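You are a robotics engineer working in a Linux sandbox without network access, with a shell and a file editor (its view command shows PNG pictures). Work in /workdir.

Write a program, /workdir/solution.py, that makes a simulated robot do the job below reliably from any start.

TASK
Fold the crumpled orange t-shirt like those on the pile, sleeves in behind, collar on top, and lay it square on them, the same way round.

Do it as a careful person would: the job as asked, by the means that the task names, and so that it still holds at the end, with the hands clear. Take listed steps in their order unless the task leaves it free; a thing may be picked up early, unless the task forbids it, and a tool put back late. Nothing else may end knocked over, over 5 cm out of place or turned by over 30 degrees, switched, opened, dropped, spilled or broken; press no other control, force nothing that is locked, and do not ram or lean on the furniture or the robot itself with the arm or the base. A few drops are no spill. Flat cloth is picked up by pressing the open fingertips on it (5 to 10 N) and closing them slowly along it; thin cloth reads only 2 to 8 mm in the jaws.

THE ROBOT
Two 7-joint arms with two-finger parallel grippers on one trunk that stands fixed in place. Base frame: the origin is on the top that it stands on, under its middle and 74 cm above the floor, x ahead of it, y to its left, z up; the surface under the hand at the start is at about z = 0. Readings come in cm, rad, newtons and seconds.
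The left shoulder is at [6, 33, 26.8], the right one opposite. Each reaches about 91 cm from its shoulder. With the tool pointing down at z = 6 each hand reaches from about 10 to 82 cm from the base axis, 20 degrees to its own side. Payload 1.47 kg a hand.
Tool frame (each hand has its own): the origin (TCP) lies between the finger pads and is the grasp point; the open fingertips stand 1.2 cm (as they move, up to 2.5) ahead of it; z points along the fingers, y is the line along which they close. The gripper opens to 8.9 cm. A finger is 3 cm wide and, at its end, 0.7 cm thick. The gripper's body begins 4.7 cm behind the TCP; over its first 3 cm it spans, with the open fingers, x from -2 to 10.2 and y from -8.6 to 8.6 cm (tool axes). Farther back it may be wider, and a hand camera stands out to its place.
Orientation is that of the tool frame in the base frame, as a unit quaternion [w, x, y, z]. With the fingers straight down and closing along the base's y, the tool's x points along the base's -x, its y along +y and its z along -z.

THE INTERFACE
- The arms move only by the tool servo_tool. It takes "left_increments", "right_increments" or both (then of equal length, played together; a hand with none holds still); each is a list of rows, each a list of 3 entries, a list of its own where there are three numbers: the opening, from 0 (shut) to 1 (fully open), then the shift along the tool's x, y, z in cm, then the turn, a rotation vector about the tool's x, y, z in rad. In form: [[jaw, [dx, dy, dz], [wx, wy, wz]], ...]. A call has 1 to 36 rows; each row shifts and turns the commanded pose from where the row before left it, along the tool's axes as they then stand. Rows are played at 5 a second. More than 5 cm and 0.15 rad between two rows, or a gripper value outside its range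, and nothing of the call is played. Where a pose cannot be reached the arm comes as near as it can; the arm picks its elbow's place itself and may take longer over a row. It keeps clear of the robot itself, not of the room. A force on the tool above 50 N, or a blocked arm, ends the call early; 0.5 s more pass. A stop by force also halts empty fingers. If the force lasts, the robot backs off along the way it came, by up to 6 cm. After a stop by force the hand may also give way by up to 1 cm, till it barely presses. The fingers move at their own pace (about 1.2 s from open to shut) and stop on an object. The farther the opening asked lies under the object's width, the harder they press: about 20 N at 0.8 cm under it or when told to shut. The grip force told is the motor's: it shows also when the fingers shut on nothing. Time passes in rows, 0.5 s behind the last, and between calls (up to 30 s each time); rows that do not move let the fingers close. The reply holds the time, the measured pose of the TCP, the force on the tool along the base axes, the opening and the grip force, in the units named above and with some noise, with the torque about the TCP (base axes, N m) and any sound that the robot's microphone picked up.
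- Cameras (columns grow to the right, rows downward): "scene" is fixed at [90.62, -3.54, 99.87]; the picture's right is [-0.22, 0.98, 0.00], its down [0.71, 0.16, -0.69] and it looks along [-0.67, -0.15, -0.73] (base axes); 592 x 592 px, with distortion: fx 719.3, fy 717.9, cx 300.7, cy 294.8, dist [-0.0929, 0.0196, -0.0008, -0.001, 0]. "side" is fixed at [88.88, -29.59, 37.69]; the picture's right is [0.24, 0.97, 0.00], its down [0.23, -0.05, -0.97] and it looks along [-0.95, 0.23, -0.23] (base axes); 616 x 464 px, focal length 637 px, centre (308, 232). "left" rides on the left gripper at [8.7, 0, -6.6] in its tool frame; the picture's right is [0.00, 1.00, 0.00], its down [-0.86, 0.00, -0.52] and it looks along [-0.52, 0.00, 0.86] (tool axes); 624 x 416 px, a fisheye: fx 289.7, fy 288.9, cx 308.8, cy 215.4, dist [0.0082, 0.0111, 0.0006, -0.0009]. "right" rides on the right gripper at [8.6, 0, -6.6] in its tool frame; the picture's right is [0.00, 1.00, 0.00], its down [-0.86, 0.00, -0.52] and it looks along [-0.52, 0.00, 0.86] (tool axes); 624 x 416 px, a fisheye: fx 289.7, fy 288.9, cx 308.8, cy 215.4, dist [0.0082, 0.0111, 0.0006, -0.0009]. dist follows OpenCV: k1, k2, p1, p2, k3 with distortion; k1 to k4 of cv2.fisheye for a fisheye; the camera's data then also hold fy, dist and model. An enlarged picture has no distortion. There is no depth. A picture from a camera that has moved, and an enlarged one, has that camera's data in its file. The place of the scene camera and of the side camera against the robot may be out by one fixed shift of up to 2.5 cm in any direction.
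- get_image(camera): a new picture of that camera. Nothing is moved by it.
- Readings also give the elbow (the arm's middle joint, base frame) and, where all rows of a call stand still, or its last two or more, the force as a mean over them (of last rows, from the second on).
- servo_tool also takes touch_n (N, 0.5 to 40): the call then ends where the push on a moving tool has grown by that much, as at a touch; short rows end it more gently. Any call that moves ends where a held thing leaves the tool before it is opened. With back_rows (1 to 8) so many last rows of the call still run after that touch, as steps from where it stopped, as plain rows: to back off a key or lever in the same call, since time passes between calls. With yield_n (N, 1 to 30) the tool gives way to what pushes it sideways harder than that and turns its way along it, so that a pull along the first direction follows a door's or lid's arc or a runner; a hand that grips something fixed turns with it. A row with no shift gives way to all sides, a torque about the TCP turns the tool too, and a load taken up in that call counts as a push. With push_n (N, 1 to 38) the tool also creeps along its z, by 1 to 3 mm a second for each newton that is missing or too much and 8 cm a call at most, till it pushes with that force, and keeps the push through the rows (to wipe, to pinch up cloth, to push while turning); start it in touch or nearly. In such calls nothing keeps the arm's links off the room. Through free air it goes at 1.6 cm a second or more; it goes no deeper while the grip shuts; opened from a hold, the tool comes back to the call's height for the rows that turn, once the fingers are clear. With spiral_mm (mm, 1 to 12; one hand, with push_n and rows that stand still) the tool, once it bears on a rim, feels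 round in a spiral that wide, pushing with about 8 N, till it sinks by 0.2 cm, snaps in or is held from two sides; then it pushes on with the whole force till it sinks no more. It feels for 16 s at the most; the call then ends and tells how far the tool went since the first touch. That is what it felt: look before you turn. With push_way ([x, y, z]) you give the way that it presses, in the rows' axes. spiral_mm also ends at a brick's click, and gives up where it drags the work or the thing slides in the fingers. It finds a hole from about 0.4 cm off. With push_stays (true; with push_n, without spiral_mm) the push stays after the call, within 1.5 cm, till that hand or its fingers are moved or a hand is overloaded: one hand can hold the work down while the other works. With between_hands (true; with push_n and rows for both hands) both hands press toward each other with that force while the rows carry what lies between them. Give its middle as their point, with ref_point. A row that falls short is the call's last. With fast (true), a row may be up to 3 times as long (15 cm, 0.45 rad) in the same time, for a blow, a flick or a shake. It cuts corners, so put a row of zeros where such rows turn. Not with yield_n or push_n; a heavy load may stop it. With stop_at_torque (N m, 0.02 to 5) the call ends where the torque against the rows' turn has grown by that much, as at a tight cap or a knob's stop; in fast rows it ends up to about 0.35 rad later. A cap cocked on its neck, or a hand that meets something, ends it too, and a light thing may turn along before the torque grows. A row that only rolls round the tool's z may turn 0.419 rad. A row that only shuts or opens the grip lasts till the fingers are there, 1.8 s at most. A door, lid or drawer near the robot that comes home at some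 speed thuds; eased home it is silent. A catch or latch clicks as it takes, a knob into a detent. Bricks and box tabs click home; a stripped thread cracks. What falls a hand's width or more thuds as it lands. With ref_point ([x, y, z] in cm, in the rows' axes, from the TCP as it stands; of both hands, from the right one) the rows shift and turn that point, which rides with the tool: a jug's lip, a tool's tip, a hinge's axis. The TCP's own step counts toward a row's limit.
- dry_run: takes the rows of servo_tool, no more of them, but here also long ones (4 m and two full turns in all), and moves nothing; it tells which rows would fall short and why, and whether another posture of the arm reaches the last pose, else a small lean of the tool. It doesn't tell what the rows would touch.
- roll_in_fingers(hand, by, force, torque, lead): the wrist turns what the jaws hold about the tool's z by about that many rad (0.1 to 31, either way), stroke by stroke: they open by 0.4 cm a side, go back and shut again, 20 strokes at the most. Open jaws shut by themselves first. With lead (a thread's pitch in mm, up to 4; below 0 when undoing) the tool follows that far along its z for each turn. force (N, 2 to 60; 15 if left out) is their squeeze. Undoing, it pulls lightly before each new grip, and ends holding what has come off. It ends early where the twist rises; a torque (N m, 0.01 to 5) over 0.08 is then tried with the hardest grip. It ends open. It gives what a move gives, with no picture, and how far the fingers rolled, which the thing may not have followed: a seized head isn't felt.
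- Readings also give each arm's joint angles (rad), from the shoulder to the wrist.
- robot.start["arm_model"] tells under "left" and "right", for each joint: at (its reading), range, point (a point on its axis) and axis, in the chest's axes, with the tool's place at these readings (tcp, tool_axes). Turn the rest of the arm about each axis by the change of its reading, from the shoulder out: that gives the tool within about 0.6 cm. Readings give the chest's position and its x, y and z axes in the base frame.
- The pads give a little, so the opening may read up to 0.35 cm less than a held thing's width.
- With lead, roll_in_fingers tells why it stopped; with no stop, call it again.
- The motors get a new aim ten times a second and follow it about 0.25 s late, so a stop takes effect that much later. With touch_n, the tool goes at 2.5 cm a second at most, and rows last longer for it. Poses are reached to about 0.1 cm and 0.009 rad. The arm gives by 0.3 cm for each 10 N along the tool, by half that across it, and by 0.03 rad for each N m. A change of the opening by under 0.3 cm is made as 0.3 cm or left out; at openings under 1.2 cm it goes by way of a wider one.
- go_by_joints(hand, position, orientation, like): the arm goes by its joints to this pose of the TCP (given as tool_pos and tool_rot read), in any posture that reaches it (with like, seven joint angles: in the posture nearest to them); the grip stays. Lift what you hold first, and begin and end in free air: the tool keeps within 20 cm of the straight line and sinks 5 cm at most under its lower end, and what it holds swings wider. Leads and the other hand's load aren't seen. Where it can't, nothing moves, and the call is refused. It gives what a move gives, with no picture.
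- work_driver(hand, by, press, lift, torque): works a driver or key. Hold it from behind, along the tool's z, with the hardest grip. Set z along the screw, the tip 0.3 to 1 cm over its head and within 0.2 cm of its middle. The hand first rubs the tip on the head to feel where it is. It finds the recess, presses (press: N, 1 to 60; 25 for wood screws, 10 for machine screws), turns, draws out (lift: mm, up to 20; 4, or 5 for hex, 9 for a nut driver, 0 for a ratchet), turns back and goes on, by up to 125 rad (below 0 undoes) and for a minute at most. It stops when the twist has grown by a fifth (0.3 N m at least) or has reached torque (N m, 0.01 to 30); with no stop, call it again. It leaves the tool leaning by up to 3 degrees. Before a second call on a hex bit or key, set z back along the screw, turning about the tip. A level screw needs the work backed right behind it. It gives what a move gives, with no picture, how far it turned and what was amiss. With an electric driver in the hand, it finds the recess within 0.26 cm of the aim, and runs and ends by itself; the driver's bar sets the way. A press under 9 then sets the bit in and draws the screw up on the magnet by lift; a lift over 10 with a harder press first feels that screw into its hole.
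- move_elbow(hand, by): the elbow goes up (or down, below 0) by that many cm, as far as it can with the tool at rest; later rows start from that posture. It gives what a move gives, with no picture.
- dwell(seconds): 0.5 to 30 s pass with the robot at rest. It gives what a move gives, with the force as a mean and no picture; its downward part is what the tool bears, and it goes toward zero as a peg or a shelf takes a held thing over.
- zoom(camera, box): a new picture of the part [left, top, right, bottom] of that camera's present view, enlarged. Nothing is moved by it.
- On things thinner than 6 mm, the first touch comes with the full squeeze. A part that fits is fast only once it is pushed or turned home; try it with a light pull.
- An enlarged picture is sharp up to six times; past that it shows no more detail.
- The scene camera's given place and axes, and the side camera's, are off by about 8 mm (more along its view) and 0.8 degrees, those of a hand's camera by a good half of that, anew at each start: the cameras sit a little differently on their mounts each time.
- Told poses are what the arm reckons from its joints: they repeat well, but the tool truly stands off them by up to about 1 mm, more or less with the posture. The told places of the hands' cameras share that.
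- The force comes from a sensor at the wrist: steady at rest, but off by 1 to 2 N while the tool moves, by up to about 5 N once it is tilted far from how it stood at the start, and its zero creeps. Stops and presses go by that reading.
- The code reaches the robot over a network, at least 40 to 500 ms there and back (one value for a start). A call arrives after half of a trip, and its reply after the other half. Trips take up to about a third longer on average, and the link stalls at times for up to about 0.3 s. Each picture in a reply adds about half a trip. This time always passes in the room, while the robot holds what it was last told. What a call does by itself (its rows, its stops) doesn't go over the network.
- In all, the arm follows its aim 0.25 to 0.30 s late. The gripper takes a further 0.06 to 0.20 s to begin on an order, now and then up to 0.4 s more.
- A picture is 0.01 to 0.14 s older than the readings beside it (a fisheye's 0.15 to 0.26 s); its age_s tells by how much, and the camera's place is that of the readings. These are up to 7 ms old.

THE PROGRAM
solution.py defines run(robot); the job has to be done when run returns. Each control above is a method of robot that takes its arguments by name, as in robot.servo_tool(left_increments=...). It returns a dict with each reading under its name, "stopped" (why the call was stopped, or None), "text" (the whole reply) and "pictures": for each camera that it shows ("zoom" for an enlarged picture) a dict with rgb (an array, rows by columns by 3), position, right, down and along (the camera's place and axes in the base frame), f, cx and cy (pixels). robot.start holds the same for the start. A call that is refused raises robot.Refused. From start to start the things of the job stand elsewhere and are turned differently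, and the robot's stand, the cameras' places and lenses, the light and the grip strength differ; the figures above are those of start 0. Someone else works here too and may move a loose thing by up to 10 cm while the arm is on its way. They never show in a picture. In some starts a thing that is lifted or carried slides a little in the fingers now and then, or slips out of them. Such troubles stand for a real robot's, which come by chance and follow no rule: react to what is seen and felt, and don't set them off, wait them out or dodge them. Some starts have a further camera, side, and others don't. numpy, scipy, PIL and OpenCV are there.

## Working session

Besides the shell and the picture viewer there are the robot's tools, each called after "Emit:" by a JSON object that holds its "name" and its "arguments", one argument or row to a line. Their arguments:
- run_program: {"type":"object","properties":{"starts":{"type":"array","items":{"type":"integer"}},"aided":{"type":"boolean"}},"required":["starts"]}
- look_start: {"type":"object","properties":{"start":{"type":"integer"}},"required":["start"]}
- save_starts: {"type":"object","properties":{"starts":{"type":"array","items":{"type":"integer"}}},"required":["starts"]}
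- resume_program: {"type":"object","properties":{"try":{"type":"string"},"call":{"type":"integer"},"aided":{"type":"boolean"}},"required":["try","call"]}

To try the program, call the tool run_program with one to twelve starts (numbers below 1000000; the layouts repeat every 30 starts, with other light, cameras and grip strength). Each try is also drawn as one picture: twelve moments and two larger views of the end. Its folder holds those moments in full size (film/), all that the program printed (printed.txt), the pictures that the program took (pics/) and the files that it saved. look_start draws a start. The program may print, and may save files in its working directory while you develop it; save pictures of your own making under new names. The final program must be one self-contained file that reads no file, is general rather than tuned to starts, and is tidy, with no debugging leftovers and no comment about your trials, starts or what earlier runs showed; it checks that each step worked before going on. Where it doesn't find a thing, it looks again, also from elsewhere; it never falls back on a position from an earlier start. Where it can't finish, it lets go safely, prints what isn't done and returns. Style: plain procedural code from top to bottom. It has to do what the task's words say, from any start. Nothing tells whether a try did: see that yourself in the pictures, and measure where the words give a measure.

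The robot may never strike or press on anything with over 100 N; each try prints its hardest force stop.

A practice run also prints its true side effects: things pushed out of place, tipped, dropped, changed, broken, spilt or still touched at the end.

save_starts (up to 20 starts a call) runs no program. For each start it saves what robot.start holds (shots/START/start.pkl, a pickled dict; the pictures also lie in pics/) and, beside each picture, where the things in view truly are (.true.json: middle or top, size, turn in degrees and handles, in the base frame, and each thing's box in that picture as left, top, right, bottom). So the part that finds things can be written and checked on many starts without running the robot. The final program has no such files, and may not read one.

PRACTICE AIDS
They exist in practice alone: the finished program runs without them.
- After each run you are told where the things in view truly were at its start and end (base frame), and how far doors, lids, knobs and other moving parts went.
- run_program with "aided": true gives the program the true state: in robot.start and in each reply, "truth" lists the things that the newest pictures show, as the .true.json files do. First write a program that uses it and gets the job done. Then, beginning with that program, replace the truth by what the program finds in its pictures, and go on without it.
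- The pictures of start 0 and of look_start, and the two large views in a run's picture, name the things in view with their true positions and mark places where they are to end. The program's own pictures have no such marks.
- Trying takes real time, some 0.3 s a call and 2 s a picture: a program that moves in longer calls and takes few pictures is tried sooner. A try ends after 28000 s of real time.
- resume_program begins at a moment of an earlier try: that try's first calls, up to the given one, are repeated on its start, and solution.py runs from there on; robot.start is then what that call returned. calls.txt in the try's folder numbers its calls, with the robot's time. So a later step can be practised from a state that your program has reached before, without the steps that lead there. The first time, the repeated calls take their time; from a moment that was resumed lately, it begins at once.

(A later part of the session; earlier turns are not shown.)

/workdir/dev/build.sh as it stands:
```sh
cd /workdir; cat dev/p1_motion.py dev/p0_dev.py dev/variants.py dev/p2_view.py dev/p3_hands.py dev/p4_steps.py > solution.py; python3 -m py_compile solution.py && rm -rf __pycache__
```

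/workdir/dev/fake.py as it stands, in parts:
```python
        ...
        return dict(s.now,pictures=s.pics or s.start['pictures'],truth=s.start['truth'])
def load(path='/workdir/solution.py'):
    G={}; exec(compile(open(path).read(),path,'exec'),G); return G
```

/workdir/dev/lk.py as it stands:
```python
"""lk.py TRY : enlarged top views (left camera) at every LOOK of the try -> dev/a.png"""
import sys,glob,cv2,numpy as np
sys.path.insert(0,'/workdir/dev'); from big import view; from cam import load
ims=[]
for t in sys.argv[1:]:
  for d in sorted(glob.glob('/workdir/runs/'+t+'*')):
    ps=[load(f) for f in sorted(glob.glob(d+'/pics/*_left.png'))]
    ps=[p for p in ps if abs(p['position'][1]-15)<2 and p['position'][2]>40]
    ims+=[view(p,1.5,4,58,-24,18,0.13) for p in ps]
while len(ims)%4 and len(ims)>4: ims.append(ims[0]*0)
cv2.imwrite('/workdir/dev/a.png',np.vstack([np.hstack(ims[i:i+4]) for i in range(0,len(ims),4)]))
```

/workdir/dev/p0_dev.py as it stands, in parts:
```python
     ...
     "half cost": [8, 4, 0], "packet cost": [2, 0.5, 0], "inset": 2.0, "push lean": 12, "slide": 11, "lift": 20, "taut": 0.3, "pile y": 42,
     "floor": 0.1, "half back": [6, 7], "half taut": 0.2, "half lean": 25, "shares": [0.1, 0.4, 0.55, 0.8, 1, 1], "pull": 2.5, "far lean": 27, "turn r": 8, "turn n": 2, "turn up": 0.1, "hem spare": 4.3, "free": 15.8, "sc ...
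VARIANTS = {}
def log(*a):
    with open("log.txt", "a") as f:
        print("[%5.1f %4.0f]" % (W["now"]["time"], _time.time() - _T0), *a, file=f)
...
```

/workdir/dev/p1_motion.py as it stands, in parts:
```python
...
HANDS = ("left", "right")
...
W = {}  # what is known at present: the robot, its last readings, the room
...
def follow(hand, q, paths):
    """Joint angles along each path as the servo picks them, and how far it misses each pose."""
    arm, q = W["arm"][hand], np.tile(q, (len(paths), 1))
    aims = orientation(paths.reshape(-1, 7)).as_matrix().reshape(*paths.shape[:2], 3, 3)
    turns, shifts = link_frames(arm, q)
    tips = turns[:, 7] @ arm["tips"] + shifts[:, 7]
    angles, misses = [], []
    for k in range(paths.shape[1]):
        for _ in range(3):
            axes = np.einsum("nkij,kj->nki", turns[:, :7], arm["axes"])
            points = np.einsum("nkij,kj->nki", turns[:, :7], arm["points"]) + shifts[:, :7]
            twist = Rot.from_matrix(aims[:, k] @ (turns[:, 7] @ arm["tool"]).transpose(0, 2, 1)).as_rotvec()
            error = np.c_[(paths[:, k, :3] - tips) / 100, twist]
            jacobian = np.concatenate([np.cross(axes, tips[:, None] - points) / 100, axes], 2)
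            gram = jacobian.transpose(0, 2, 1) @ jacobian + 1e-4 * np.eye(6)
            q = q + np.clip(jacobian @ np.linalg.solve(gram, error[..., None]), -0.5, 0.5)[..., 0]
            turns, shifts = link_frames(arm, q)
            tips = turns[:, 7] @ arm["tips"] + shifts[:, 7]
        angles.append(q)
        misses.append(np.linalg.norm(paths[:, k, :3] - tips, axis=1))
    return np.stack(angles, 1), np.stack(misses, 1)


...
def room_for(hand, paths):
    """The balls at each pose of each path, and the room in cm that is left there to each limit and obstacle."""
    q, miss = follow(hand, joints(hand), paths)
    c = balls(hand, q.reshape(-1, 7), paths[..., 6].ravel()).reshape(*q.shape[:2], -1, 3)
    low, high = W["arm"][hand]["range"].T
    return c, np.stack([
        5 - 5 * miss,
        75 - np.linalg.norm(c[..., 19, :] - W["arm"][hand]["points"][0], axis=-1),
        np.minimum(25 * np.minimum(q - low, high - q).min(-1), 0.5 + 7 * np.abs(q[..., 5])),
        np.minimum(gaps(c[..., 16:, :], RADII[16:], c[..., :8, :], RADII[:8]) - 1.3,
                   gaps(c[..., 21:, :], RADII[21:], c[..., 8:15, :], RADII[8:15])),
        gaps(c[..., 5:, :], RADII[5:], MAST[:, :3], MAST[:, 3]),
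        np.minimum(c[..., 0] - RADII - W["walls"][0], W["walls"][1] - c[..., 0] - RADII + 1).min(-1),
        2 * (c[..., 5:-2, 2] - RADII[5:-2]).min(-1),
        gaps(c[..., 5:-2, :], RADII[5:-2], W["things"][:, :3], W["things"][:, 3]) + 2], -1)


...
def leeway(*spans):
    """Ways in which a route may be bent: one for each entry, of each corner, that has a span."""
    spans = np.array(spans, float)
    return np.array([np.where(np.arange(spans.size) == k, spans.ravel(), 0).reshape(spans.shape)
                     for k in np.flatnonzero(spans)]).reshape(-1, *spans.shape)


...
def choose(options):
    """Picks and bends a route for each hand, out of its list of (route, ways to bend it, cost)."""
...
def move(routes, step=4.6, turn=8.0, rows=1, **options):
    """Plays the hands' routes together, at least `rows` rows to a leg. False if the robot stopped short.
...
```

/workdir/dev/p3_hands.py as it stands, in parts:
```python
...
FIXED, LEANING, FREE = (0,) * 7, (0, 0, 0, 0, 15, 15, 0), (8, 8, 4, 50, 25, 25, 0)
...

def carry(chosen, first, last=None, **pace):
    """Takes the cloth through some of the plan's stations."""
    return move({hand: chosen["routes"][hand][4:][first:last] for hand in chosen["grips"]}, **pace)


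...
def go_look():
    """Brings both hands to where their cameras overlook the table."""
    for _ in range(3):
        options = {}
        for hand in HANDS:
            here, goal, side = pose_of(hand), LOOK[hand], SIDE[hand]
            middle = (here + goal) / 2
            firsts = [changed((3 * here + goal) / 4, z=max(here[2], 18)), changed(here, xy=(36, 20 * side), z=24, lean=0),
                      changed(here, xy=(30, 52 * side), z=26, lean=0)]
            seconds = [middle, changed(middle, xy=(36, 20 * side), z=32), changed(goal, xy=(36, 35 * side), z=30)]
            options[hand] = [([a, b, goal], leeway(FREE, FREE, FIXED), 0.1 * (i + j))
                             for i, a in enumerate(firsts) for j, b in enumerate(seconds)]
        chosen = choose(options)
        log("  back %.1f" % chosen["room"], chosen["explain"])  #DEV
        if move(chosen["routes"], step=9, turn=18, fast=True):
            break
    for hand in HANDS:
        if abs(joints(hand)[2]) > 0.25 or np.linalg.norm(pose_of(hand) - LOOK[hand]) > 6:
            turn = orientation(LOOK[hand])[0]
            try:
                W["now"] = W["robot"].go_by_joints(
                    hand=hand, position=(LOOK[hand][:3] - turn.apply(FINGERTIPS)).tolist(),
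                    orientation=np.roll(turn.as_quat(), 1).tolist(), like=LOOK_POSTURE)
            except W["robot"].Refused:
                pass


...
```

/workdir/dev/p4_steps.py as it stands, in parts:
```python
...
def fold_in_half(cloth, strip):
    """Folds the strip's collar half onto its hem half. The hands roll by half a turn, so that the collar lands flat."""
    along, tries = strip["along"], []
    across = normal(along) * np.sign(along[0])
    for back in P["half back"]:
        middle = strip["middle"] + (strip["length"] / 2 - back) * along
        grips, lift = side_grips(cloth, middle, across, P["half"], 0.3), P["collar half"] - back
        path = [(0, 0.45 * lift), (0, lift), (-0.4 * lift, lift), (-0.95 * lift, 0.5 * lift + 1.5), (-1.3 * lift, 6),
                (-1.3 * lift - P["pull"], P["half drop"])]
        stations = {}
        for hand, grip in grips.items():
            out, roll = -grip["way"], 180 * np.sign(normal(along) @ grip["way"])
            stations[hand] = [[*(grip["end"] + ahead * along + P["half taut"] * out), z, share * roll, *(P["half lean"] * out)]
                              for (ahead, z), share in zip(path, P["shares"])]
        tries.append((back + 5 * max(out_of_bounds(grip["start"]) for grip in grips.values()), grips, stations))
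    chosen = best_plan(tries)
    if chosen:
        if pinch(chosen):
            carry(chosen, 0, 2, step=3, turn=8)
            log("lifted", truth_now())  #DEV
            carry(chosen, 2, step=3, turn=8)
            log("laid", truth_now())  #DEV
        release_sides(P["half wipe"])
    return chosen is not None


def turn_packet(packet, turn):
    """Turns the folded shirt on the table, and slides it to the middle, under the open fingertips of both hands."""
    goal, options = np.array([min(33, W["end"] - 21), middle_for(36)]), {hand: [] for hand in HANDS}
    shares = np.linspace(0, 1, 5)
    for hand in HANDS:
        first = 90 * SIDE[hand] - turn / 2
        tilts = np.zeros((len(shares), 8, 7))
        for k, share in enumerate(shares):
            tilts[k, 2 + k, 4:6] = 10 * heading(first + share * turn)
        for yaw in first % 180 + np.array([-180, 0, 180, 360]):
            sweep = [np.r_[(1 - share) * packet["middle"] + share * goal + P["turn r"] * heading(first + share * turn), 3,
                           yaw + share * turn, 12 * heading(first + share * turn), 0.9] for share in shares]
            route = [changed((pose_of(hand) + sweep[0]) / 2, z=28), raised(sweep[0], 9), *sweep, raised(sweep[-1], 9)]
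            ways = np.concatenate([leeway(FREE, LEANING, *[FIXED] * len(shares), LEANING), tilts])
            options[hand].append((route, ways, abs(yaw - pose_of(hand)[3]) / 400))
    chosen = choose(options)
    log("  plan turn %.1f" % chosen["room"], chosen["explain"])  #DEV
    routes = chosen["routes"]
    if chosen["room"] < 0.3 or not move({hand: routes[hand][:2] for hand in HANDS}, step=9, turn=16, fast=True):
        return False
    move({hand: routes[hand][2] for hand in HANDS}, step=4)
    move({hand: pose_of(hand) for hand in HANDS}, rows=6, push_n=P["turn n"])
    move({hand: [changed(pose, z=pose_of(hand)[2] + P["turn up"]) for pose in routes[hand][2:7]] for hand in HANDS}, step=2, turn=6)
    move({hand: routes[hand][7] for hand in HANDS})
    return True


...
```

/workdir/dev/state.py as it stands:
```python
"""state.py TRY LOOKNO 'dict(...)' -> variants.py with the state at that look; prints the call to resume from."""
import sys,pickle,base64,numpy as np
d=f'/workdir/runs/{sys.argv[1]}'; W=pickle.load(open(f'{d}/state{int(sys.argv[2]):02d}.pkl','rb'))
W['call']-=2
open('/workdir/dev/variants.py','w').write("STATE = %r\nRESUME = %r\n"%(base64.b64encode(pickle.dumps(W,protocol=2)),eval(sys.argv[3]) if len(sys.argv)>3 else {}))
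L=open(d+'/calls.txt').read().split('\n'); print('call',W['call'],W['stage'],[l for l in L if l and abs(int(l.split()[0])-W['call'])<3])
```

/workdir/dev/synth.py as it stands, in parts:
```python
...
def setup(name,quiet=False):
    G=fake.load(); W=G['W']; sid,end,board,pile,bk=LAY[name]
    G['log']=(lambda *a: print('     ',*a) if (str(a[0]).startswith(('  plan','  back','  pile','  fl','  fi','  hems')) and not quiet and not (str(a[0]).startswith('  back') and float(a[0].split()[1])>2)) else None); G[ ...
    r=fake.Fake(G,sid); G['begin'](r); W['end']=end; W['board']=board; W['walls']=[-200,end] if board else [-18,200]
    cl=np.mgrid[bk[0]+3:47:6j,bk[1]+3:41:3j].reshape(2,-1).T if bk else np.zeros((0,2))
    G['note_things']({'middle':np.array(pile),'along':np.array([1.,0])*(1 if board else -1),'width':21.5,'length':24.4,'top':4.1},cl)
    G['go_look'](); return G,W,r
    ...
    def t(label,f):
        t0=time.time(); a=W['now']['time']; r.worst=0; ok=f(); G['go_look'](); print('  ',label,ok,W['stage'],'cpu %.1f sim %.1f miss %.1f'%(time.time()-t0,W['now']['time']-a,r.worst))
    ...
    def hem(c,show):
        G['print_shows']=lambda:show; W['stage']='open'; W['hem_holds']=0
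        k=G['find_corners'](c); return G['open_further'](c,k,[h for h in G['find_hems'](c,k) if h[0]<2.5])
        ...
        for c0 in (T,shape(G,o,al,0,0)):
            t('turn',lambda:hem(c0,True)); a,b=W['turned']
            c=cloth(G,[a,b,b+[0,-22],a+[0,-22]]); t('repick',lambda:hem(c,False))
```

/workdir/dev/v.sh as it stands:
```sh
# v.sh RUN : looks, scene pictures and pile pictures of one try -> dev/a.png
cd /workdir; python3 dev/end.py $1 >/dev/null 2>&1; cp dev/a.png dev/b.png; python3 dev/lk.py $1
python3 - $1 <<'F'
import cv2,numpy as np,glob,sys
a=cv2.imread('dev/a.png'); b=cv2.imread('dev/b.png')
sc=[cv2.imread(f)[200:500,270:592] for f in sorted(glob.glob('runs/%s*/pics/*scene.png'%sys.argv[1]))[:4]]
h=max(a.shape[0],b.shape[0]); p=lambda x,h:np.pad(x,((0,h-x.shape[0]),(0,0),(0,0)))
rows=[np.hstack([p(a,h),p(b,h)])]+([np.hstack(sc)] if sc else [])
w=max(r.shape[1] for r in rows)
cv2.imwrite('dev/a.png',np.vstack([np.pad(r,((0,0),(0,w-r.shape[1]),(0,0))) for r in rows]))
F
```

```bash
cd /workdir; python3 - <<'E'
def sub(f,a,b,n=1):
    s=open(f).read(); assert a in s,(f,a); open(f,'w').write(s.replace(a,b,n))
p='dev/p4_steps.py'; m='dev/p1_motion.py'; h='dev/p3_hands.py'
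sub(m,'''        np.minimum(25 * np.minimum(q - low, high - q).min(-1), 0.5 + 7 * np.abs(q[..., 5])),
''','''        25 * np.minimum(q - low, high - q).min(-1),
''')
sub(m,'''        for _ in range(3):
            axes = np''','''        for share in (1 / 3, 1 / 2, 1, 1):
            axes = np''')
sub(m,'error = np.c_[(paths[:, k, :3] - tips) / 100, twist]','error = share * np.c_[(paths[:, k, :3] - tips) / 100, twist]')
sub(h,'''def carry(chosen, first, last=None, **pace):
    """Takes the cloth through some of the plan's stations."""
    return move({hand: chosen["routes"][hand][4:][first:last] for hand in chosen["grips"]}, **pace)
''','''def carry(chosen, first=0, last=None, **pace):
    """Takes the cloth through some of the plan's stations, with the leans set anew for the arms' present postures."""
    ahead = {hand: route[4 + first:] for hand, route in chosen["routes"].items()}
    anew = choose({hand: [(route, leeway(*[LEANING if hand in chosen["grips"] else FIXED] * len(route)), 0)]
                   for hand, route in ahead.items()})
    log("  plan carry %.1f" % anew["room"], anew["explain"])  #DEV
    for hand in HANDS:
        ahead[hand][:] = anew["routes"][hand]
    return move({hand: chosen["routes"][hand][4:][first:last] for hand in chosen["grips"]}, **pace)
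''')
sub('dev/p0_dev.py','"half back": [6, 7]','"half back": [6, 7.5, 9]')
sub(p,'tries.append((back + 5 * max','tries.append((0.7 * back + 5 * max')
sub('dev/synth.py',"t('turn',lambda:hem(c0,True)); a,b=W['turned']\n","t('turn',lambda:hem(c0,True))\n            if not W['turned']: print('NO TURN'); continue\n            a,b=W['turned']\n")
E
sh dev/build.sh; time python3 dev/synth.py fprt 2>&1 | grep -v "hems\|flat?\|first fold" | awk '{ if ($0 ~ /plan/) { if ($0 ~ /@/) print } else print }' | cut -c1-150
```

```text
A32 (np.float64(-45.0), np.float64(20.5))
   fold0 False one side cpu 0.9 sim 16.3 miss 0.5
   fold1 False both sides cpu 0.6 sim 15.5 miss 0.0
   fold2 False halved cpu 0.7 sim 20.8 miss 0.0
None
   place6 True halved cpu 1.2 sim 24.7 miss 0.0
   place10 True halved cpu 0.9 sim 24.7 miss 0.0
   relay None open cpu 1.1 sim 22.2 miss 0.0
   T None open cpu 0.9 sim 25.0 miss 0.0
        plan on -22.0 it1 bend 2.2 Rjoints -22.0@2 Rself 1.4@4 Rmast 1.7@3 Rwalls -5.6@4
   turn None open cpu 1.3 sim 28.2 miss 0.0
   repick None open cpu 1.1 sim 23.0 miss 0.0
   turn None open cpu 1.9 sim 27.2 miss 0.0
   repick None open cpu 0.9 sim 22.4 miss 0.0
A42 (np.float64(-45.0), np.float64(30.5))
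   fold0 False one side cpu 0.6 sim 15.9 miss 0.0
   fold1 False both sides cpu 0.7 sim 17.1 miss 0.0
   fold2 False halved cpu 0.9 sim 20.8 miss 0.0
None
   place6 True halved cpu 1.1 sim 24.9 miss 0.0
   place10 True halved cpu 1.1 sim 25.3 miss 0.0
   relay None open cpu 1.2 sim 22.8 miss 0.0
   T None open cpu 0.8 sim 25.0 miss 0.0
        plan on -25.4 it0 bend 0.0 Rjoints -25.4@2 Rself 0.6@4 Rwalls -1.5@4
   turn None open cpu 1.2 sim 28.2 miss 0.0
   repick None open cpu 0.9 sim 22.4 miss 0.0
        plan on -0.2 it3 bend 5.8 Rwalls 1.7@3 = -0.2@3
   turn None open cpu 2.1 sim 28.2 miss 0.0
   repick None open cpu 1.2 sim 23.0 miss 0.0
B53 (np.float64(-45.0), np.float64(22.45))
   fold0 False one side cpu 0.8 sim 16.7 miss 0.0
   fold1 False both sides cpu 0.7 sim 16.9 miss 0.0
        plan ['left', 'right'] room -0.4 cost 11.5 it1 bend 2.0 Lwalls -0.4@3 Rself 1.4@9 Rwalls -0.2@2 tilts [17, 12]
        plan ['left', 'right'] room 1.7 cost 8.5 it2 bend 5.4 Lwalls 1.7@3 Rwalls 2.1@2 tilts [20, 16]
        back -11.5 it0 bend 0.0 Ljoints -11.5@2 Lself 1.5@2 Lwalls -2.6@2
   fold2 False halved cpu 4.8 sim 21.2 miss 0.1
[ 28.7 -42. ]
   out None halved cpu 2.5 sim 32.5 miss 0.0
[ 28.7 -42. ]
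   turn90 True halved cpu 0.6 sim 16.8 miss 0.0
   turn-90 True halved cpu 0.6 sim 16.8 miss 0.0
   turn90 True halved cpu 0.5 sim 14.0 miss 0.1
   turn-90 True halved cpu 0.6 sim 16.8 miss 0.0
   place0 True halved cpu 1.1 sim 24.9 miss 0.0
        plan carry 1.6 it1 bend 0.0 Lreach 1.6@3
   place15 True halved cpu 1.2 sim 23.9 miss 0.4
   place-15 True halved cpu 1.1 sim 25.5 miss 0.0
   back None halved cpu 1.1 sim 33.9 miss 0.0
[  4.3 -57.1]
   relay None open cpu 1.1 sim 25.2 miss 0.0
        plan ['left', 'right'] room 0.2 cost 11.7 it1 bend 2.4 Lwalls 0.2@2 Rwalls 0.2@2 tilts [0, 0]
   T None open cpu 4.5 sim 26.4 miss 0.0
        plan ['left', 'right'] room 0.2 cost 11.7 it1 bend 2.4 Lwalls 0.2@2 Rwalls 0.2@2 tilts [0, 0]
        plan on -42.8 it0 bend 0.0 Ljoints -42.8@2 Rwalls -0.2@2 = -0.3@3
        plan on -34.9 it0 bend 0.0 Lwalls -0.7@2 Rjoints -34.9@2 Rself 0.1@4 Rmast 0.2@3
   turn None open cpu 4.5 sim 26.4 miss 0.0
NO TURN
        plan on 1.0 it6 bend 28.9 Ljoints 1.0@2 Lmast 1.1@2
        plan release 1.9 it4 bend 0.7 Ljoints 1.9@0
   turn None open cpu 2.5 sim 28.6 miss 0.0
   repick None open cpu 1.0 sim 22.2 miss 0.0
B58 (np.float64(-40.5), np.float64(26.2))
   fold0 False one side cpu 0.6 sim 15.9 miss 0.0
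   fold1 False both sides cpu 0.6 sim 15.7 miss 0.0
   fold2 False halved cpu 0.9 sim 20.6 miss 0.0
[ 31. -42.]
   out None halved cpu 1.3 sim 32.5 miss 0.0
[ 31. -42.]
   turn90 True halved cpu 0.6 sim 16.8 miss 0.0
   turn-90 True halved cpu 0.5 sim 16.6 miss 0.0
   turn90 True halved cpu 0.5 sim 14.0 miss 0.1
   turn-90 True halved cpu 0.5 sim 16.8 miss 0.0
   place0 True halved cpu 0.9 sim 24.7 miss 0.0
   place15 True halved cpu 1.0 sim 25.1 miss 0.0
        plan ['left', 'right'] room 1.9 cost 2.9 it4 bend 4.2 = 1.9@9 tilts [1, 1]
   place-15 True halved cpu 2.3 sim 24.7 miss 0.0
   back None halved cpu 0.7 sim 32.7 miss 0.0
[  9.3 -52.1]
   relay None open cpu 1.1 sim 25.4 miss 0.0
   T None open cpu 0.9 sim 20.6 miss 0.0
   turn None open cpu 1.2 sim 25.8 miss 0.0
   repick None open cpu 1.0 sim 23.4 miss 0.0
        plan on 0.1 it6 bend 21.9 Ljoints 0.1@2 Lmast 0.6@2
   turn None open cpu 2.0 sim 28.6 miss 0.0
   repick None open cpu 1.0 sim 23.2 miss 0.2
B63 (np.float64(-45.0), np.float64(21.2))
        plan release 1.8 it8 bend 6.9 Rself 2.0@2 Rmast 1.8@6 = 1.9@6
   fold0 False one side cpu 0.9 sim 16.3 miss 0.0
   fold1 False both sides cpu 0.6 sim 16.9 miss 0.0
   fold2 False halved cpu 0.8 sim 20.8 miss 0.0
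[ 31. -42.]
   out None halved cpu 0.6 sim 30.1 miss 0.0
[ 31. -42.]
   turn90 True halved cpu 0.6 sim 16.8 miss 0.0
   turn-90 True halved cpu 0.5 sim 16.6 miss 0.0
   turn90 True halved cpu 0.5 sim 14.0 miss 0.1
   turn-90 True halved cpu 0.5 sim 16.8 miss 0.0
   place0 True halved cpu 0.8 sim 24.7 miss 0.0
   place15 True halved cpu 1.0 sim 25.1 miss 0.0
   place-15 True halved cpu 1.5 sim 24.7 miss 0.0
   back None halved cpu 0.5 sim 28.3 miss 0.0
[ 14.3 -57.1]
   relay None open cpu 0.9 sim 22.2 miss 0.0
   T None open cpu 0.8 sim 24.8 miss 0.0
        plan on -26.5 it0 bend 0.0 Rjoints -26.5@2 Rself 1.3@4
   turn None open cpu 1.1 sim 28.0 miss 0.0
   repick None open cpu 0.8 sim 23.2 miss 0.0
   turn None open cpu 1.6 sim 28.0 miss 0.0
   repick None open cpu 0.7 sim 22.2 miss 0.0
B63b (np.float64(-40.5), np.float64(27.400000000000002))
   fold0 False one side cpu 0.6 sim 16.1 miss 0.0
   fold1 False both sides cpu 0.5 sim 15.7 miss 0.0
   fold2 False halved cpu 0.8 sim 20.4 miss 0.0
[ 31. -42.]
        plan slide 2.2 it8 bend 19.6 Rjoints 2.2@4 [ -2. -54.   0.   0.   1.   0.   1.]
   out None halved cpu 1.2 sim 31.7 miss 0.0
[ 31. -42.]
   turn90 True halved cpu 0.6 sim 16.8 miss 0.0
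   turn-90 True halved cpu 0.5 sim 16.6 miss 0.0
   turn90 True halved cpu 0.5 sim 14.0 miss 0.1
   turn-90 True halved cpu 0.5 sim 16.8 miss 0.0
   place0 True halved cpu 0.9 sim 24.7 miss 0.0
   place15 True halved cpu 1.0 sim 25.1 miss 0.0
   place-15 True halved cpu 1.6 sim 24.5 miss 0.0
   back None halved cpu 0.5 sim 27.5 miss 0.0
[ 14.3 -52.1]
   relay None open cpu 0.8 sim 22.0 miss 0.0
   T None open cpu 0.7 sim 24.8 miss 0.0
        plan on -27.1 it0 bend 0.0 Rjoints -27.1@2
   turn None open cpu 1.0 sim 28.0 miss 0.0
   repick None open cpu 0.7 sim 22.2 miss 0.0
   turn None open cpu 1.5 sim 27.0 miss 0.0
   repick None open cpu 0.7 sim 22.2 miss 0.0
real	1m44.193s
user	1m47.575s
sys	0m0.438s
```

```bash
cd /workdir; python3 - <<'E'
def sub(f,a,b,n=1):
    s=open(f).read(); assert a in s,(f,a); open(f,'w').write(s.replace(a,b,n))
h='dev/p3_hands.py'
sub(h,'''        if move(chosen["routes"], step=9, turn=18, fast=True):
            break
''','''        legs = 3 if chosen["room"] > 0 else 1
        if move({hand: chosen["routes"][hand][:legs] for hand in HANDS}, step=9, turn=18, fast=True) and legs == 3:
            break
''')
E
python3 dev/state.py 009_start27 3 "{'any face':1,'steps':2,'force':1,'pile look':0,'end look':0}"; sh dev/build.sh
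```

```text
call 87 both sides ['85 187.6 s servo_tool', '86 191.2 s servo_tool', '87 195.2 s go_by_joints', '88 195.6 s get_image', '89 196.3 s get_image']
```

Emit:
{"name": "resume_program", "arguments": {
  "try": "009_start27",
  "call": 87,
  "aided": true
}}

```text
start 27: the program ran to its end; ended at 273 s after 34 calls; force stops 0; side effects: none; picture: runs/026_start27/film.png
truly, at the start (base frame, cm): orange t-shirt middle [30.7, -9.5, 2.6], its own corners (two of the hem, then the upper outer ends) [[35.8, -6.4, 0.6], [33.9, -11.4, 0.2], [29.3, -6.3, 0.1], [33.0, -23.9, 0.7]], the middle of its top edge [27.3, -13.9, 0.2], 20% lying open
truly, at the end (base frame, cm): orange t-shirt middle [31.9, 31.8, 5.7], its own corners (two of the hem, then the upper outer ends) [[25.6, 35.1, 6.6], [25.9, 28.0, 5.5], [32.5, 22.5, 6.2], [31.1, 38.1, 5.3]], the middle of its top edge [22.7, 32.5, 4.3], 28% lying open; folded orange t-shirt middle [30.7, 32.1, 3.1], turned 91.0 degrees; folded orange t-shirt middle [31.0, 31.7, 1.0], turned 89.0 degrees
```

```bash
cd /workdir; cut -c1-290 runs/026_start27/log.txt | grep -v "back " | head -60; sh dev/v.sh 026
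```

```text
[196.9    9]     l [36.0, 15.0, 43.5, -0.3, 16.0, -0.0] g8.87 F[-0.1, -0.5, 0.0] q[0.37, -0.1, 0.06, 1.45, 0.13, 2.04, -2.67] r [36.1, -15.0, 43.5, 359.9, 16.1, 0.1] g8.84 F[-0.1, 0.4, 0.2] q[0.33, -0.09, 0.1, 1.44, 0.14, 2.04, -2.67]
[196.9   15] LOOK 1 both_sides area 861 print 14 call 90 {'middle': [29.74, -1.3], 'along': [1.0, 0.07], 'width': 22.13, 'length': 43.68, 'fill': 0.89} {'own_corners': [[12.4, 1.2, 2.4], [10.7, -7.5, 2.0], [40.7, -3.5, 1.5], [43.3, 3.3, 2.5]], 'neck': [50.8, 0.3, 0.2], 'top_z': 5.2, 'lies_
[196.9   15]   plan ['left', 'right'] room 3.0 cost 4.3 it1 bend 0.3  tilts [0, 0]
[203.4   24]     l [44.9, 9.2, 10.1, 184.0, 0.1, 0.0] g4.21 F[0.1, 0.2, -0.2] q[0.28, 0.1, 0.28, 2.24, -0.04, 0.8, 0.65] r [46.1, -9.6, 10.0, 184.0, -0.2, 0.2] g4.23 F[-0.3, 0.1, 0.2] q[-0.14, 0.16, 0.69, 2.21, -0.14, 0.81, 0.56]
[205.0   32]     l [44.9, 9.1, 1.2, 183.9, 0.1, 0.1] g4.21 F[0.1, 0.0, 0.2] q[0.36, 0.3, 0.18, 2.3, -0.1, 0.56, 0.69] r [46.2, -9.7, 1.1, 184.1, -0.2, -0.1] g4.23 F[0.1, 0.0, 0.4] q[-0.09, 0.38, 0.61, 2.26, -0.38, 0.6, 0.73]
[207.4   68]     l [45.0, 9.0, 0.2, 183.8, -0.1, 0.5] g4.29 F[-1.1, -0.4, 6.2] q[0.36, 0.32, 0.18, 2.3, -0.1, 0.52, 0.69] r [46.3, -9.6, 0.3, 184.2, -0.2, -0.5] g4.29 F[-1.6, 0.6, 6.3] q[-0.08, 0.41, 0.59, 2.25, -0.4, 0.57, 0.74]
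[209.9  113]     l [45.3, 7.5, 0.4, 183.8, -0.8, 3.9] g0.61 F[-0.9, -0.1, 8.5] q[0.33, 0.33, 0.22, 2.3, -0.04, 0.48, 0.64] r [46.3, -8.0, 0.4, 184.2, -0.1, -4.6] g0.61 F[-1.3, -0.3, 9.9] q[-0.12, 0.42, 0.63, 2.26, -0.35, 0.52, 0.7]
[209.9  113]   plan carry 3.0 it0 bend 0.0 
[213.2  179]     l [44.9, 8.0, 17.8, 112.4, -1.3, 25.1] g0.55 F[0.0, -0.1, -0.7] q[-0.09, -0.14, 0.48, 2.34, 0.64, 0.84, -1.2] r [45.9, -8.5, 17.8, 255.6, 1.5, -24.4] g0.43 F[-0.2, 1.0, -0.4] q[-1.29, 0.51, 1.76, 2.29, -0.15, 0.78, -0.77]
[213.2  187] lifted {'own_corners': [[23.2, 2.4, 2.3], [21.6, -6.4, 1.8], [38.8, -5.8, 11.1], [38.1, 5.3, 10.5]], 'neck': [50.7, 0.7, 15.3], 'top_z': 20.8, 'lies_open': 0.36, 'centre': [36.5, -1.0, 7.6]}
[213.2  187]   plan carry 3.0 it0 bend 0.0 
[218.3  263]     l [18.7, 6.1, 3.4, 3.8, 8.3, 14.9] g0.55 F[0.0, 0.1, 0.0] q[0.55, -0.31, 0.55, 2.92, 0.94, 0.52, -2.83] r [19.8, -10.1, 3.5, 363.9, 16.3, -9.6] g0.43 F[0.4, 0.7, 0.5] q[-1.22, 0.8, 1.75, 2.86, -0.73, 0.76, -1.93]
[218.3  273] laid {'own_corners': [[20.3, 2.1, 2.3], [19.7, -6.4, 1.5], [27.1, -10.5, 1.8], [24.8, 5.3, 0.9]], 'neck': [15.3, -1.3, 0.6], 'top_z': 6.3, 'lies_open': 0.26, 'centre': [25.9, -1.4, 1.8]}
[218.3  273]   plan release 2.6 it1 bend 0.6 
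[222.3  312]     l [18.5, 8.5, 11.5, 3.8, 12.0, 5.8] g3.97 F[-0.2, -0.2, -0.1] q[0.41, -0.6, 0.51, 2.78, 0.59, 1.05, -2.58] r [19.4, -13.0, 11.5, 364.2, 20.2, -6.1] g4.03 F[0.1, 0.0, 0.3] q[-1.39, 1.01, 2.07, 2.77, -0.52, 1.19, -1.95]
[224.7  316]     l [36.1, 15.1, 43.4, 0.1, 15.9, 0.1] g8.87 F[-0.2, -0.5, -0.1] q[0.17, -0.1, 0.24, 1.45, 0.15, 2.04, -2.69] r [36.0, -15.1, 43.4, 359.7, 16.4, -0.2] g8.87 F[0.2, 0.5, 0.3] q[-1.0, 0.57, 2.01, 1.44, -0.29, 2.09, -2.15]
[228.1  326] LOOK 2 halved area 501 print 0 call 103 {'middle': [25.81, -1.29], 'along': [-0.09, 1.0], 'width': 21.97, 'length': 25.79, 'fill': 0.89} {'own_corners': [[20.4, 2.0, 2.2], [19.7, -6.4, 1.5], [27.2, -10.5, 1.9], [24.7, 5.3, 1.1]], 'neck': [15.9, -1.4, 0.2], 'top_z': 5.3, 'lies_
[232.0  329]     l [36.0, 15.0, 43.5, 0.1, 16.0, 0.0] g8.87 F[-0.3, -0.6, -0.2] q[0.17, -0.1, 0.24, 1.45, 0.15, 2.04, -2.68] r [36.0, -15.0, 43.5, 360.0, 16.0, 0.0] g8.87 F[0.2, 0.6, 0.3] q[0.33, -0.1, 0.1, 1.45, 0.14, 2.04, -2.67]
[232.0  329]   free 15.469602584838867 42.01163760482915 21.969602584838867
[232.0  330]   plan ['left', 'right'] room 2.8 cost 0.9 it1 bend 0.9  tilts [8, 12]
[236.8  338]     l [20.2, 8.7, 11.1, 185.5, 18.8, -0.6] g4.61 F[0.2, 0.0, 0.4] q[-0.2, -0.57, 0.99, 2.59, 0.69, 1.29, 0.41] r [22.2, -12.0, 11.1, 185.3, 13.4, 1.4] g4.61 F[0.0, 0.3, 0.6] q[0.08, -0.53, 0.7, 2.68, 0.5, 1.15, 0.3]
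[238.3  347]     l [20.3, 8.5, 2.4, 184.9, 8.7, 0.7] g4.61 F[-0.4, -0.2, 0.4] q[-0.22, -0.49, 1.28, 2.77, 0.88, 0.82, 0.38] r [22.2, -11.8, 2.5, 185.6, 12.5, 1.1] g4.61 F[-0.2, 0.1, 0.3] q[0.03, -0.24, 0.84, 2.79, 0.5, 0.75, 0.33]
[240.7  386]     l [20.2, 8.4, 1.3, 185.1, 8.4, 1.2] g4.64 F[0.2, 0.0, 5.0] q[-0.26, -0.44, 1.34, 2.78, 0.9, 0.76, 0.38] r [21.9, -11.8, 1.2, 185.6, 12.5, 0.8] g4.64 F[0.3, 0.5, 3.1] q[0.02, -0.19, 0.86, 2.81, 0.48, 0.68, 0.35]
[243.8  449]     l [20.4, 6.8, 1.0, 185.2, 6.0, 25.7] g0.55 F[0.0, 1.2, 6.3] q[0.23, -0.23, 0.8, 2.94, 1.56, 0.48, -0.33] r [21.8, -10.1, 1.0, 185.8, 14.4, -23.8] g0.72 F[-0.4, 0.0, 5.4] q[0.14, -0.18, 0.6, 2.91, 1.17, 0.64, -0.42]
[243.8  449]   plan carry 5.0 it0 bend 0.0 
[249.2  528]     l [43.4, 41.0, 25.4, 182.0, 29.6, 18.9] g0.49 F[-0.8, -1.2, -0.5] q[-0.35, 0.23, 0.03, 1.63, 0.14, 1.88, -0.28] r [44.0, 23.6, 25.2, 181.8, 20.8, -31.6] g0.64 F[-0.1, 0.4, -0.2] q[0.4, 0.66, 0.56, 1.24, 0.33, 1.16, 0.69]
[249.2  528]   plan carry 5.0 it0 bend 0.0 
[253.4  584]     l [27.0, 40.7, 6.9, 181.9, 29.1, 19.2] g0.49 F[-0.3, -0.5, 0.0] q[-0.4, -0.02, -0.04, 2.52, 0.08, 1.25, -0.46] r [27.5, 23.3, 6.9, 182.0, 30.6, -17.2] g0.64 F[0.2, 0.3, 0.8] q[0.53, 0.72, 0.58, 1.65, 0.3, 0.92, 0.76]
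[255.1  606]     l [26.9, 40.7, 6.1, 181.9, 29.1, 19.1] g0.49 F[-0.4, -0.4, 1.3] q[-0.4, 0.0, -0.04, 2.52, 0.09, 1.22, -0.46] r [27.6, 23.3, 6.1, 182.0, 30.6, -17.2] g0.64 F[0.2, 0.2, 2.1] q[0.54, 0.74, 0.57, 1.65, 0.3, 0.91, 0.76]
[255.1  606]     !! stopped in row 4 (right hand): the force on the tool changed by as much as was asked; the commanded pose now lies on the row's line, as far along as t
[255.1  613] on pile {'own_corners': [[25.8, 35.3, 6.5], [25.9, 28.0, 5.5], [32.5, 22.8, 6.0], [31.0, 38.1, 5.1]], 'neck': [22.4, 32.8, 5.0], 'top_z': 9.8, 'lies_open': 0.26, 'centre': [31.9, 31.9, 5.8]}
[255.1  614]   plan release 5.0 it0 bend 0.0 
[258.2  640]     l [26.9, 43.7, 14.2, 181.9, 28.9, 19.0] g4.00 F[-0.8, -0.5, 0.4] q[-0.43, -0.14, -0.09, 2.4, 0.03, 1.48, -0.49] r [27.6, 20.3, 14.2, 181.9, 30.4, -17.2] g4.03 F[0.2, 0.4, 0.4] q[0.44, 0.53, 0.62, 1.73, 0.36, 1.04, 0.77]
[261.9  649]     l [36.1, 15.0, 43.4, -0.0, 16.2, -0.1] g8.87 F[-0.2, -0.6, -0.1] q[0.32, -0.09, 0.1, 1.44, 0.14, 2.04, -2.67] r [36.1, -14.9, 43.5, 360.0, 16.1, 0.2] g8.87 F[0.5, 0.3, 0.3] q[-0.1, -0.1, 0.49, 1.44, 0.17, 2.05, -2.7]
[263.7  651]   pile look 5.0 it0 bend 0.0  [33. 40. 37. 30. 14.  8.  1.]
[266.4  654]     l [33.3, 40.1, 36.9, 29.5, 14.0, 7.9] g8.87 F[-0.5, -0.2, 0.1] q[0.01, -0.39, -0.24, 1.91, -0.01, 1.88, -2.83] r [36.1, -15.0, 43.5, 360.0, 16.0, 0.3] g8.87 F[-0.1, 0.2, 0.5] q[0.42, -0.09, 0.02, 1.44, 0.13, 2.04, -2.66]
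[270.7  661]     l [39.0, 30.0, 37.1, 30.0, 14.1, 8.1] g8.87 F[-0.3, -0.5, -0.2] q[0.1, -0.24, -0.11, 1.79, 0.12, 1.84, -2.6] r [36.0, -14.9, 43.5, 360.0, 15.9, -0.2] g8.87 F[0.1, 0.1, 0.2] q[0.42, -0.1, 0.01, 1.45, 0.13, 2.04, -2.66]
[272.2  666] pile None
```

View /workdir/dev/a.png

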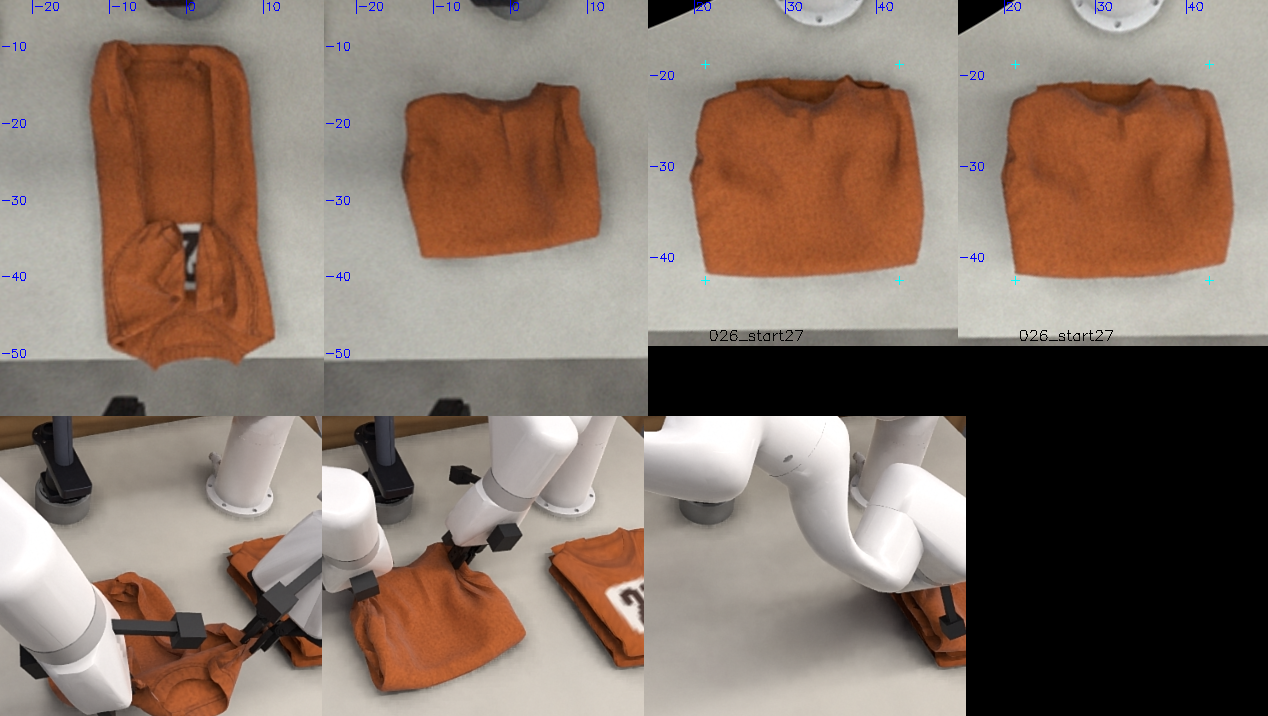

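```bash
cd /workdir; cat > /tmp/q.py <<'E'
import sys,re; sys.path.insert(0,'/workdir/dev')
import synth,numpy as np
open('/tmp/sol.py','w').write(open('/workdir/solution.py').read().replace('\nSTATE = b','\nSTATE0 = b'))
import fake; _l=fake.load; fake.load=lambda:_l('/tmp/sol.py')
G,W,r=synth.setup('A32',True)
np.set_printoptions(precision=2,suppress=True,linewidth=200)
last={}
for l in open(sys.argv[1]):
    for m in re.finditer(r'([lr]) (\[[^\]]*\]) g([\d.]+) F\[[^\]]*\] q(\[[^\]]*\])',l):
        h='left' if m[1]=='l' else 'right'; p=np.r_[eval(m[2]),0]; q=np.array(eval(m[4]))
        if h in last:
            p0,q0=last[h]; n=20
            path=p0+(p-p0)*np.linspace(0,1,n+1)[1:,None]
            qq,_=G['follow'](h,q0,path[None])
            e=qq[0,-1]-q
            if abs(e).max()>0.15: print(l[:8],h[0],p[:6],'from',q0,'real',q,'pred',qq[0,-1])
        last[h]=(p,q)
E
python3 /tmp/q.py runs/026_start27/log.txt 2>&1 | tail -40; python3 /tmp/q.py /workdir/runs/026_start27/log.txt
```

```text
Traceback (most recent call last):
  File "/tmp/q.py", line 8, in <module>
    for l in open(sys.argv[1]):
             ~~~~^^^^^^^^^^^^^
FileNotFoundError: [Errno 2] No such file or directory: 'runs/026_start27/log.txt'
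[203.4   r [ 46.1  -9.6  10.  184.   -0.2   0.2] from [ 0.33 -0.09  0.1   1.44  0.14  2.04 -2.67] real [-0.14  0.16  0.69  2.21 -0.14  0.81  0.56] pred [ 0.27  0.12  0.27  2.22 -0.05  0.8   0.5 ]
[213.2   r [ 45.9  -8.5  17.8 255.6   1.5 -24.4] from [-0.12  0.42  0.63  2.26 -0.35  0.52  0.7 ] real [-1.29  0.51  1.76  2.29 -0.15  0.78 -0.77] pred [-1.38  0.35  1.82  2.29  0.08  0.78 -0.94]
[232.0   r [ 36.  -15.   43.5 360.   16.    0. ] from [-1.    0.57  2.01  1.44 -0.29  2.09 -2.15] real [ 0.33 -0.1   0.1   1.45  0.14  2.04 -2.67] pred [-1.    0.57  2.02  1.44 -0.29  2.09 -2.15]
[243.8   l [ 20.4   6.8   1.  185.2   6.   25.7] from [-0.26 -0.44  1.34  2.78  0.9   0.76  0.38] real [ 0.23 -0.23  0.8   2.94  1.56  0.48 -0.33] pred [-0.03 -0.33  1.08  2.94  1.61  0.59 -0.33]
[266.4   r [ 36.1 -15.   43.5 360.   16.    0.3] from [-0.1  -0.1   0.49  1.44  0.17  2.05 -2.7 ] real [ 0.42 -0.09  0.02  1.44  0.13  2.04 -2.66] pred [-0.1  -0.1   0.49  1.44  0.16  2.05 -2.7 ]
```

```bash
cd /workdir; python3 dev/state.py 026_start27 2 "{'any face':1,'steps':3,'force':1,'pile look':0,'end look':0,'extra':180}"; sh dev/build.sh
```

```text
call 101 halved ['99 222.3 s servo_tool', '100 224.7 s servo_tool', '101 228.1 s go_by_joints', '102 228.6 s get_image', '103 229.3 s get_image']
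```

Emit:
{"name": "resume_program", "arguments": {
  "try": "026_start27",
  "call": 101,
  "aided": true
}}

```text
start 27: the program ran to its end; ended at 277 s after 21 calls; force stops 0; side effects: none; picture: runs/027_start27/film.png
truly, at the start (base frame, cm): orange t-shirt middle [30.7, -9.5, 2.6], its own corners (two of the hem, then the upper outer ends) [[35.8, -6.4, 0.6], [33.9, -11.4, 0.2], [29.3, -6.3, 0.1], [33.0, -23.9, 0.7]], the middle of its top edge [27.3, -13.9, 0.2], 20% lying open
truly, at the end (base frame, cm): orange t-shirt middle [26.5, 2.2, 1.7], its own corners (two of the hem, then the upper outer ends) [[25.1, -4.4, 2.0], [33.5, -2.9, 1.4], [34.6, 6.1, 1.9], [20.8, -1.1, 1.0]], the middle of its top edge [30.6, -7.6, 0.4], 27% lying open
```

```bash
cd /workdir; cut -c1-330 runs/027_start27/log.txt | sed 's/ q\[[^]]*\]//g' | grep -v "back " | head -60; python3 dev/lk.py 027
```

```text
[230.5  155]     l [36.0, 15.1, 43.5, 0.1, 16.0, 0.0] g8.87 F[-0.1, -0.7, -0.1] r [36.0, -15.1, 43.6, 359.7, 16.0, -0.0] g8.87 F[0.4, 0.6, 0.1]
[230.5  159] LOOK 1 halved area 501 print 0 call 104 {'middle': [25.83, -1.28], 'along': [-0.1, 1.0], 'width': 21.98, 'length': 25.79, 'fill': 0.89} {'own_corners': [[20.4, 2.0, 2.2], [19.7, -6.4, 1.5], [27.2, -10.5, 1.9], [24.7, 5.3, 1.1]], 'neck': [15.9, -1.4, 0.2], 'top_z': 5.3, 'lies_open': 0.28, 'centre': [26.0, -1.4, 1.8]}
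[230.5  159]   plan turn 2.5 it4 bend 33.5 
[235.4  163]     l [31.3, 4.4, 12.0, 45.7, 22.9, 22.1] g8.09 F[-0.5, -0.5, -0.2] r [20.2, -7.1, 12.0, 225.9, 17.8, -23.0] g8.09 F[-0.1, 0.6, 0.3]
[237.3  167]     l [31.4, 4.4, 3.0, 45.8, 28.4, 30.2] g8.09 F[-1.1, -0.2, -0.2] r [20.2, -7.0, 3.0, 225.9, -1.1, -1.2] g8.09 F[-0.1, 0.3, 0.2]
[239.5  180]     l [31.2, 4.1, 2.5, 45.8, 28.3, 30.1] g8.09 F[-0.8, -0.3, 0.1] r [20.2, -6.9, 2.6, 225.9, -1.1, -1.3] g8.09 F[-0.2, 0.1, 0.5]
[245.0  223]     l [24.4, 5.8, 2.6, 133.9, -13.6, 14.2] g8.09 F[-0.3, 0.5, -0.2] r [35.6, -5.7, 2.8, 314.1, 18.8, -19.9] g8.09 F[-0.3, 0.5, 0.2]
[246.6  237]     l [24.5, 5.6, 12.1, 134.5, 3.9, 22.5] g8.09 F[-0.5, 0.0, -0.5] r [35.6, -5.8, 12.0, 314.0, 20.1, -22.7] g8.09 F[0.3, 0.7, 0.5]
[249.3  244]     l [36.1, 15.0, 43.4, -0.3, 16.2, 0.2] g8.67 F[-0.4, -0.4, -0.3] r [36.1, -14.9, 43.3, 360.5, 16.0, -0.1] g8.67 F[0.1, 0.4, 0.0]
[249.3  248] LOOK 2 halved area 507 print 0 call 112 {'middle': [29.42, -1.76], 'along': [-0.98, 0.2], 'width': 21.87, 'length': 26.68, 'fill': 0.87} {'own_corners': [[24.3, -5.4, 2.0], [32.2, -9.3, 1.4], [38.4, -3.3, 1.9], [22.6, -0.2, 1.0]], 'neck': [26.7, -11.2, 0.2], 'top_z': 4.5, 'lies_open': 0.29, 'centre': [29.5, -1.3, 1.
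[249.3  250]   plan turn 2.8 it5 bend 19.9 
[257.3  258]     l [35.8, 3.4, 11.9, 38.4, 14.0, 14.5] g8.09 F[-0.4, -0.1, -0.1] r [23.1, -6.9, 12.1, 37.7, 16.5, -23.6] g8.09 F[0.1, 0.5, 0.4]
[259.1  263]     l [35.7, 3.2, 3.1, 38.2, 23.8, 19.0] g8.09 F[-0.5, -0.4, 0.2] r [23.3, -6.8, 3.0, 38.6, 3.6, 3.0] g8.09 F[-0.1, 0.1, 0.0]
[261.3  281]     l [35.4, 3.0, 2.6, 38.3, 23.7, 18.9] g8.09 F[-0.6, -0.6, 0.0] r [23.2, -6.8, 2.6, 38.7, 3.5, 2.9] g8.09 F[-0.1, -0.2, 0.1]
[266.5  317]     l [23.7, 5.0, 2.7, 141.6, -12.9, 10.2] g8.09 F[-0.1, 0.9, 0.0] r [36.3, -5.0, 2.7, 141.7, 9.2, -7.7] g8.09 F[-0.2, 0.4, 0.5]
[268.0  330]     l [23.7, 5.0, 12.0, 141.8, -6.4, 22.0] g8.09 F[-0.5, 0.4, -0.2] r [36.3, -4.9, 12.0, 141.6, 12.5, 1.1] g8.09 F[0.3, 0.0, 0.2]
[272.1  340]     l [36.0, 15.0, 43.5, -0.2, 16.1, 0.1] g8.67 F[-0.2, -0.4, -0.1] r [36.2, -14.8, 43.6, 360.5, 16.4, 0.2] g8.79 F[-0.1, 0.1, -0.3]
[275.6  349] LOOK 3 halved area 482 print 0 call 122 {'middle': [26.59, 1.35], 'along': [0.91, 0.42], 'width': 21.94, 'length': 25.46, 'fill': 0.86} {'own_corners': [[25.1, -4.4, 2.0], [33.5, -2.9, 1.4], [34.6, 6.1, 1.9], [20.8, -1.1, 1.0]], 'neck': [30.6, -7.6, 0.4], 'top_z': 5.3, 'lies_open': 0.27, 'centre': [26.5, 2.2, 1.7]}
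```

View /workdir/dev/a.png

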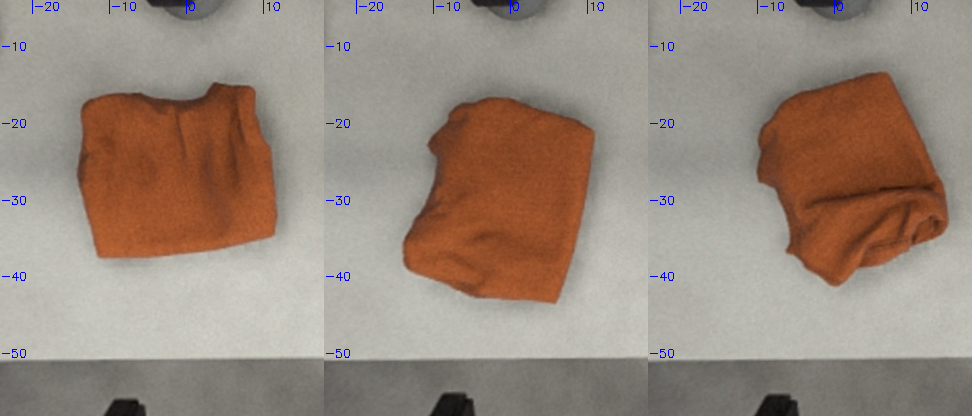

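```bash
cd /workdir; sed -i 's/P\["turn r"\] \* heading(first + share \* turn), 3,/P["turn r"] * heading(first + share * turn), 2.4,/; s/yaw + share \* turn, 12 \* heading/yaw + share * turn, 18 * heading/' dev/p4_steps.py; sed -i 's/"turn n": 2, "turn up": 0.1/"turn n": 6, "turn up": 0.15/' dev/p0_dev.py; python3 dev/state.py 026_start27 2 "{'any face':1,'steps':3,'force':1,'pile look':0,'end look':0,'extra':180}"; sh dev/build.sh
```

```text
call 101 halved ['99 222.3 s servo_tool', '100 224.7 s servo_tool', '101 228.1 s go_by_joints', '102 228.6 s get_image', '103 229.3 s get_image']
```

Emit:
{"name": "resume_program", "arguments": {
  "try": "026_start27",
  "call": 101,
  "aided": true
}}

```text
start 27: the program ran to its end; ended at 284 s after 23 calls; force stops 0; side effects: none; picture: runs/028_start27/film.png
truly, at the start (base frame, cm): orange t-shirt middle [30.7, -9.5, 2.6], its own corners (two of the hem, then the upper outer ends) [[35.8, -6.4, 0.6], [33.9, -11.4, 0.2], [29.3, -6.3, 0.1], [33.0, -23.9, 0.7]], the middle of its top edge [27.3, -13.9, 0.2], 20% lying open
truly, at the end (base frame, cm): orange t-shirt middle [29.5, 0.0, 1.4], its own corners (two of the hem, then the upper outer ends) [[34.5, -4.2, 2.1], [36.8, 3.9, 1.5], [29.7, 9.1, 1.8], [29.9, -6.8, 1.0]], the middle of its top edge [39.9, -0.6, 0.2], 29% lying open
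```

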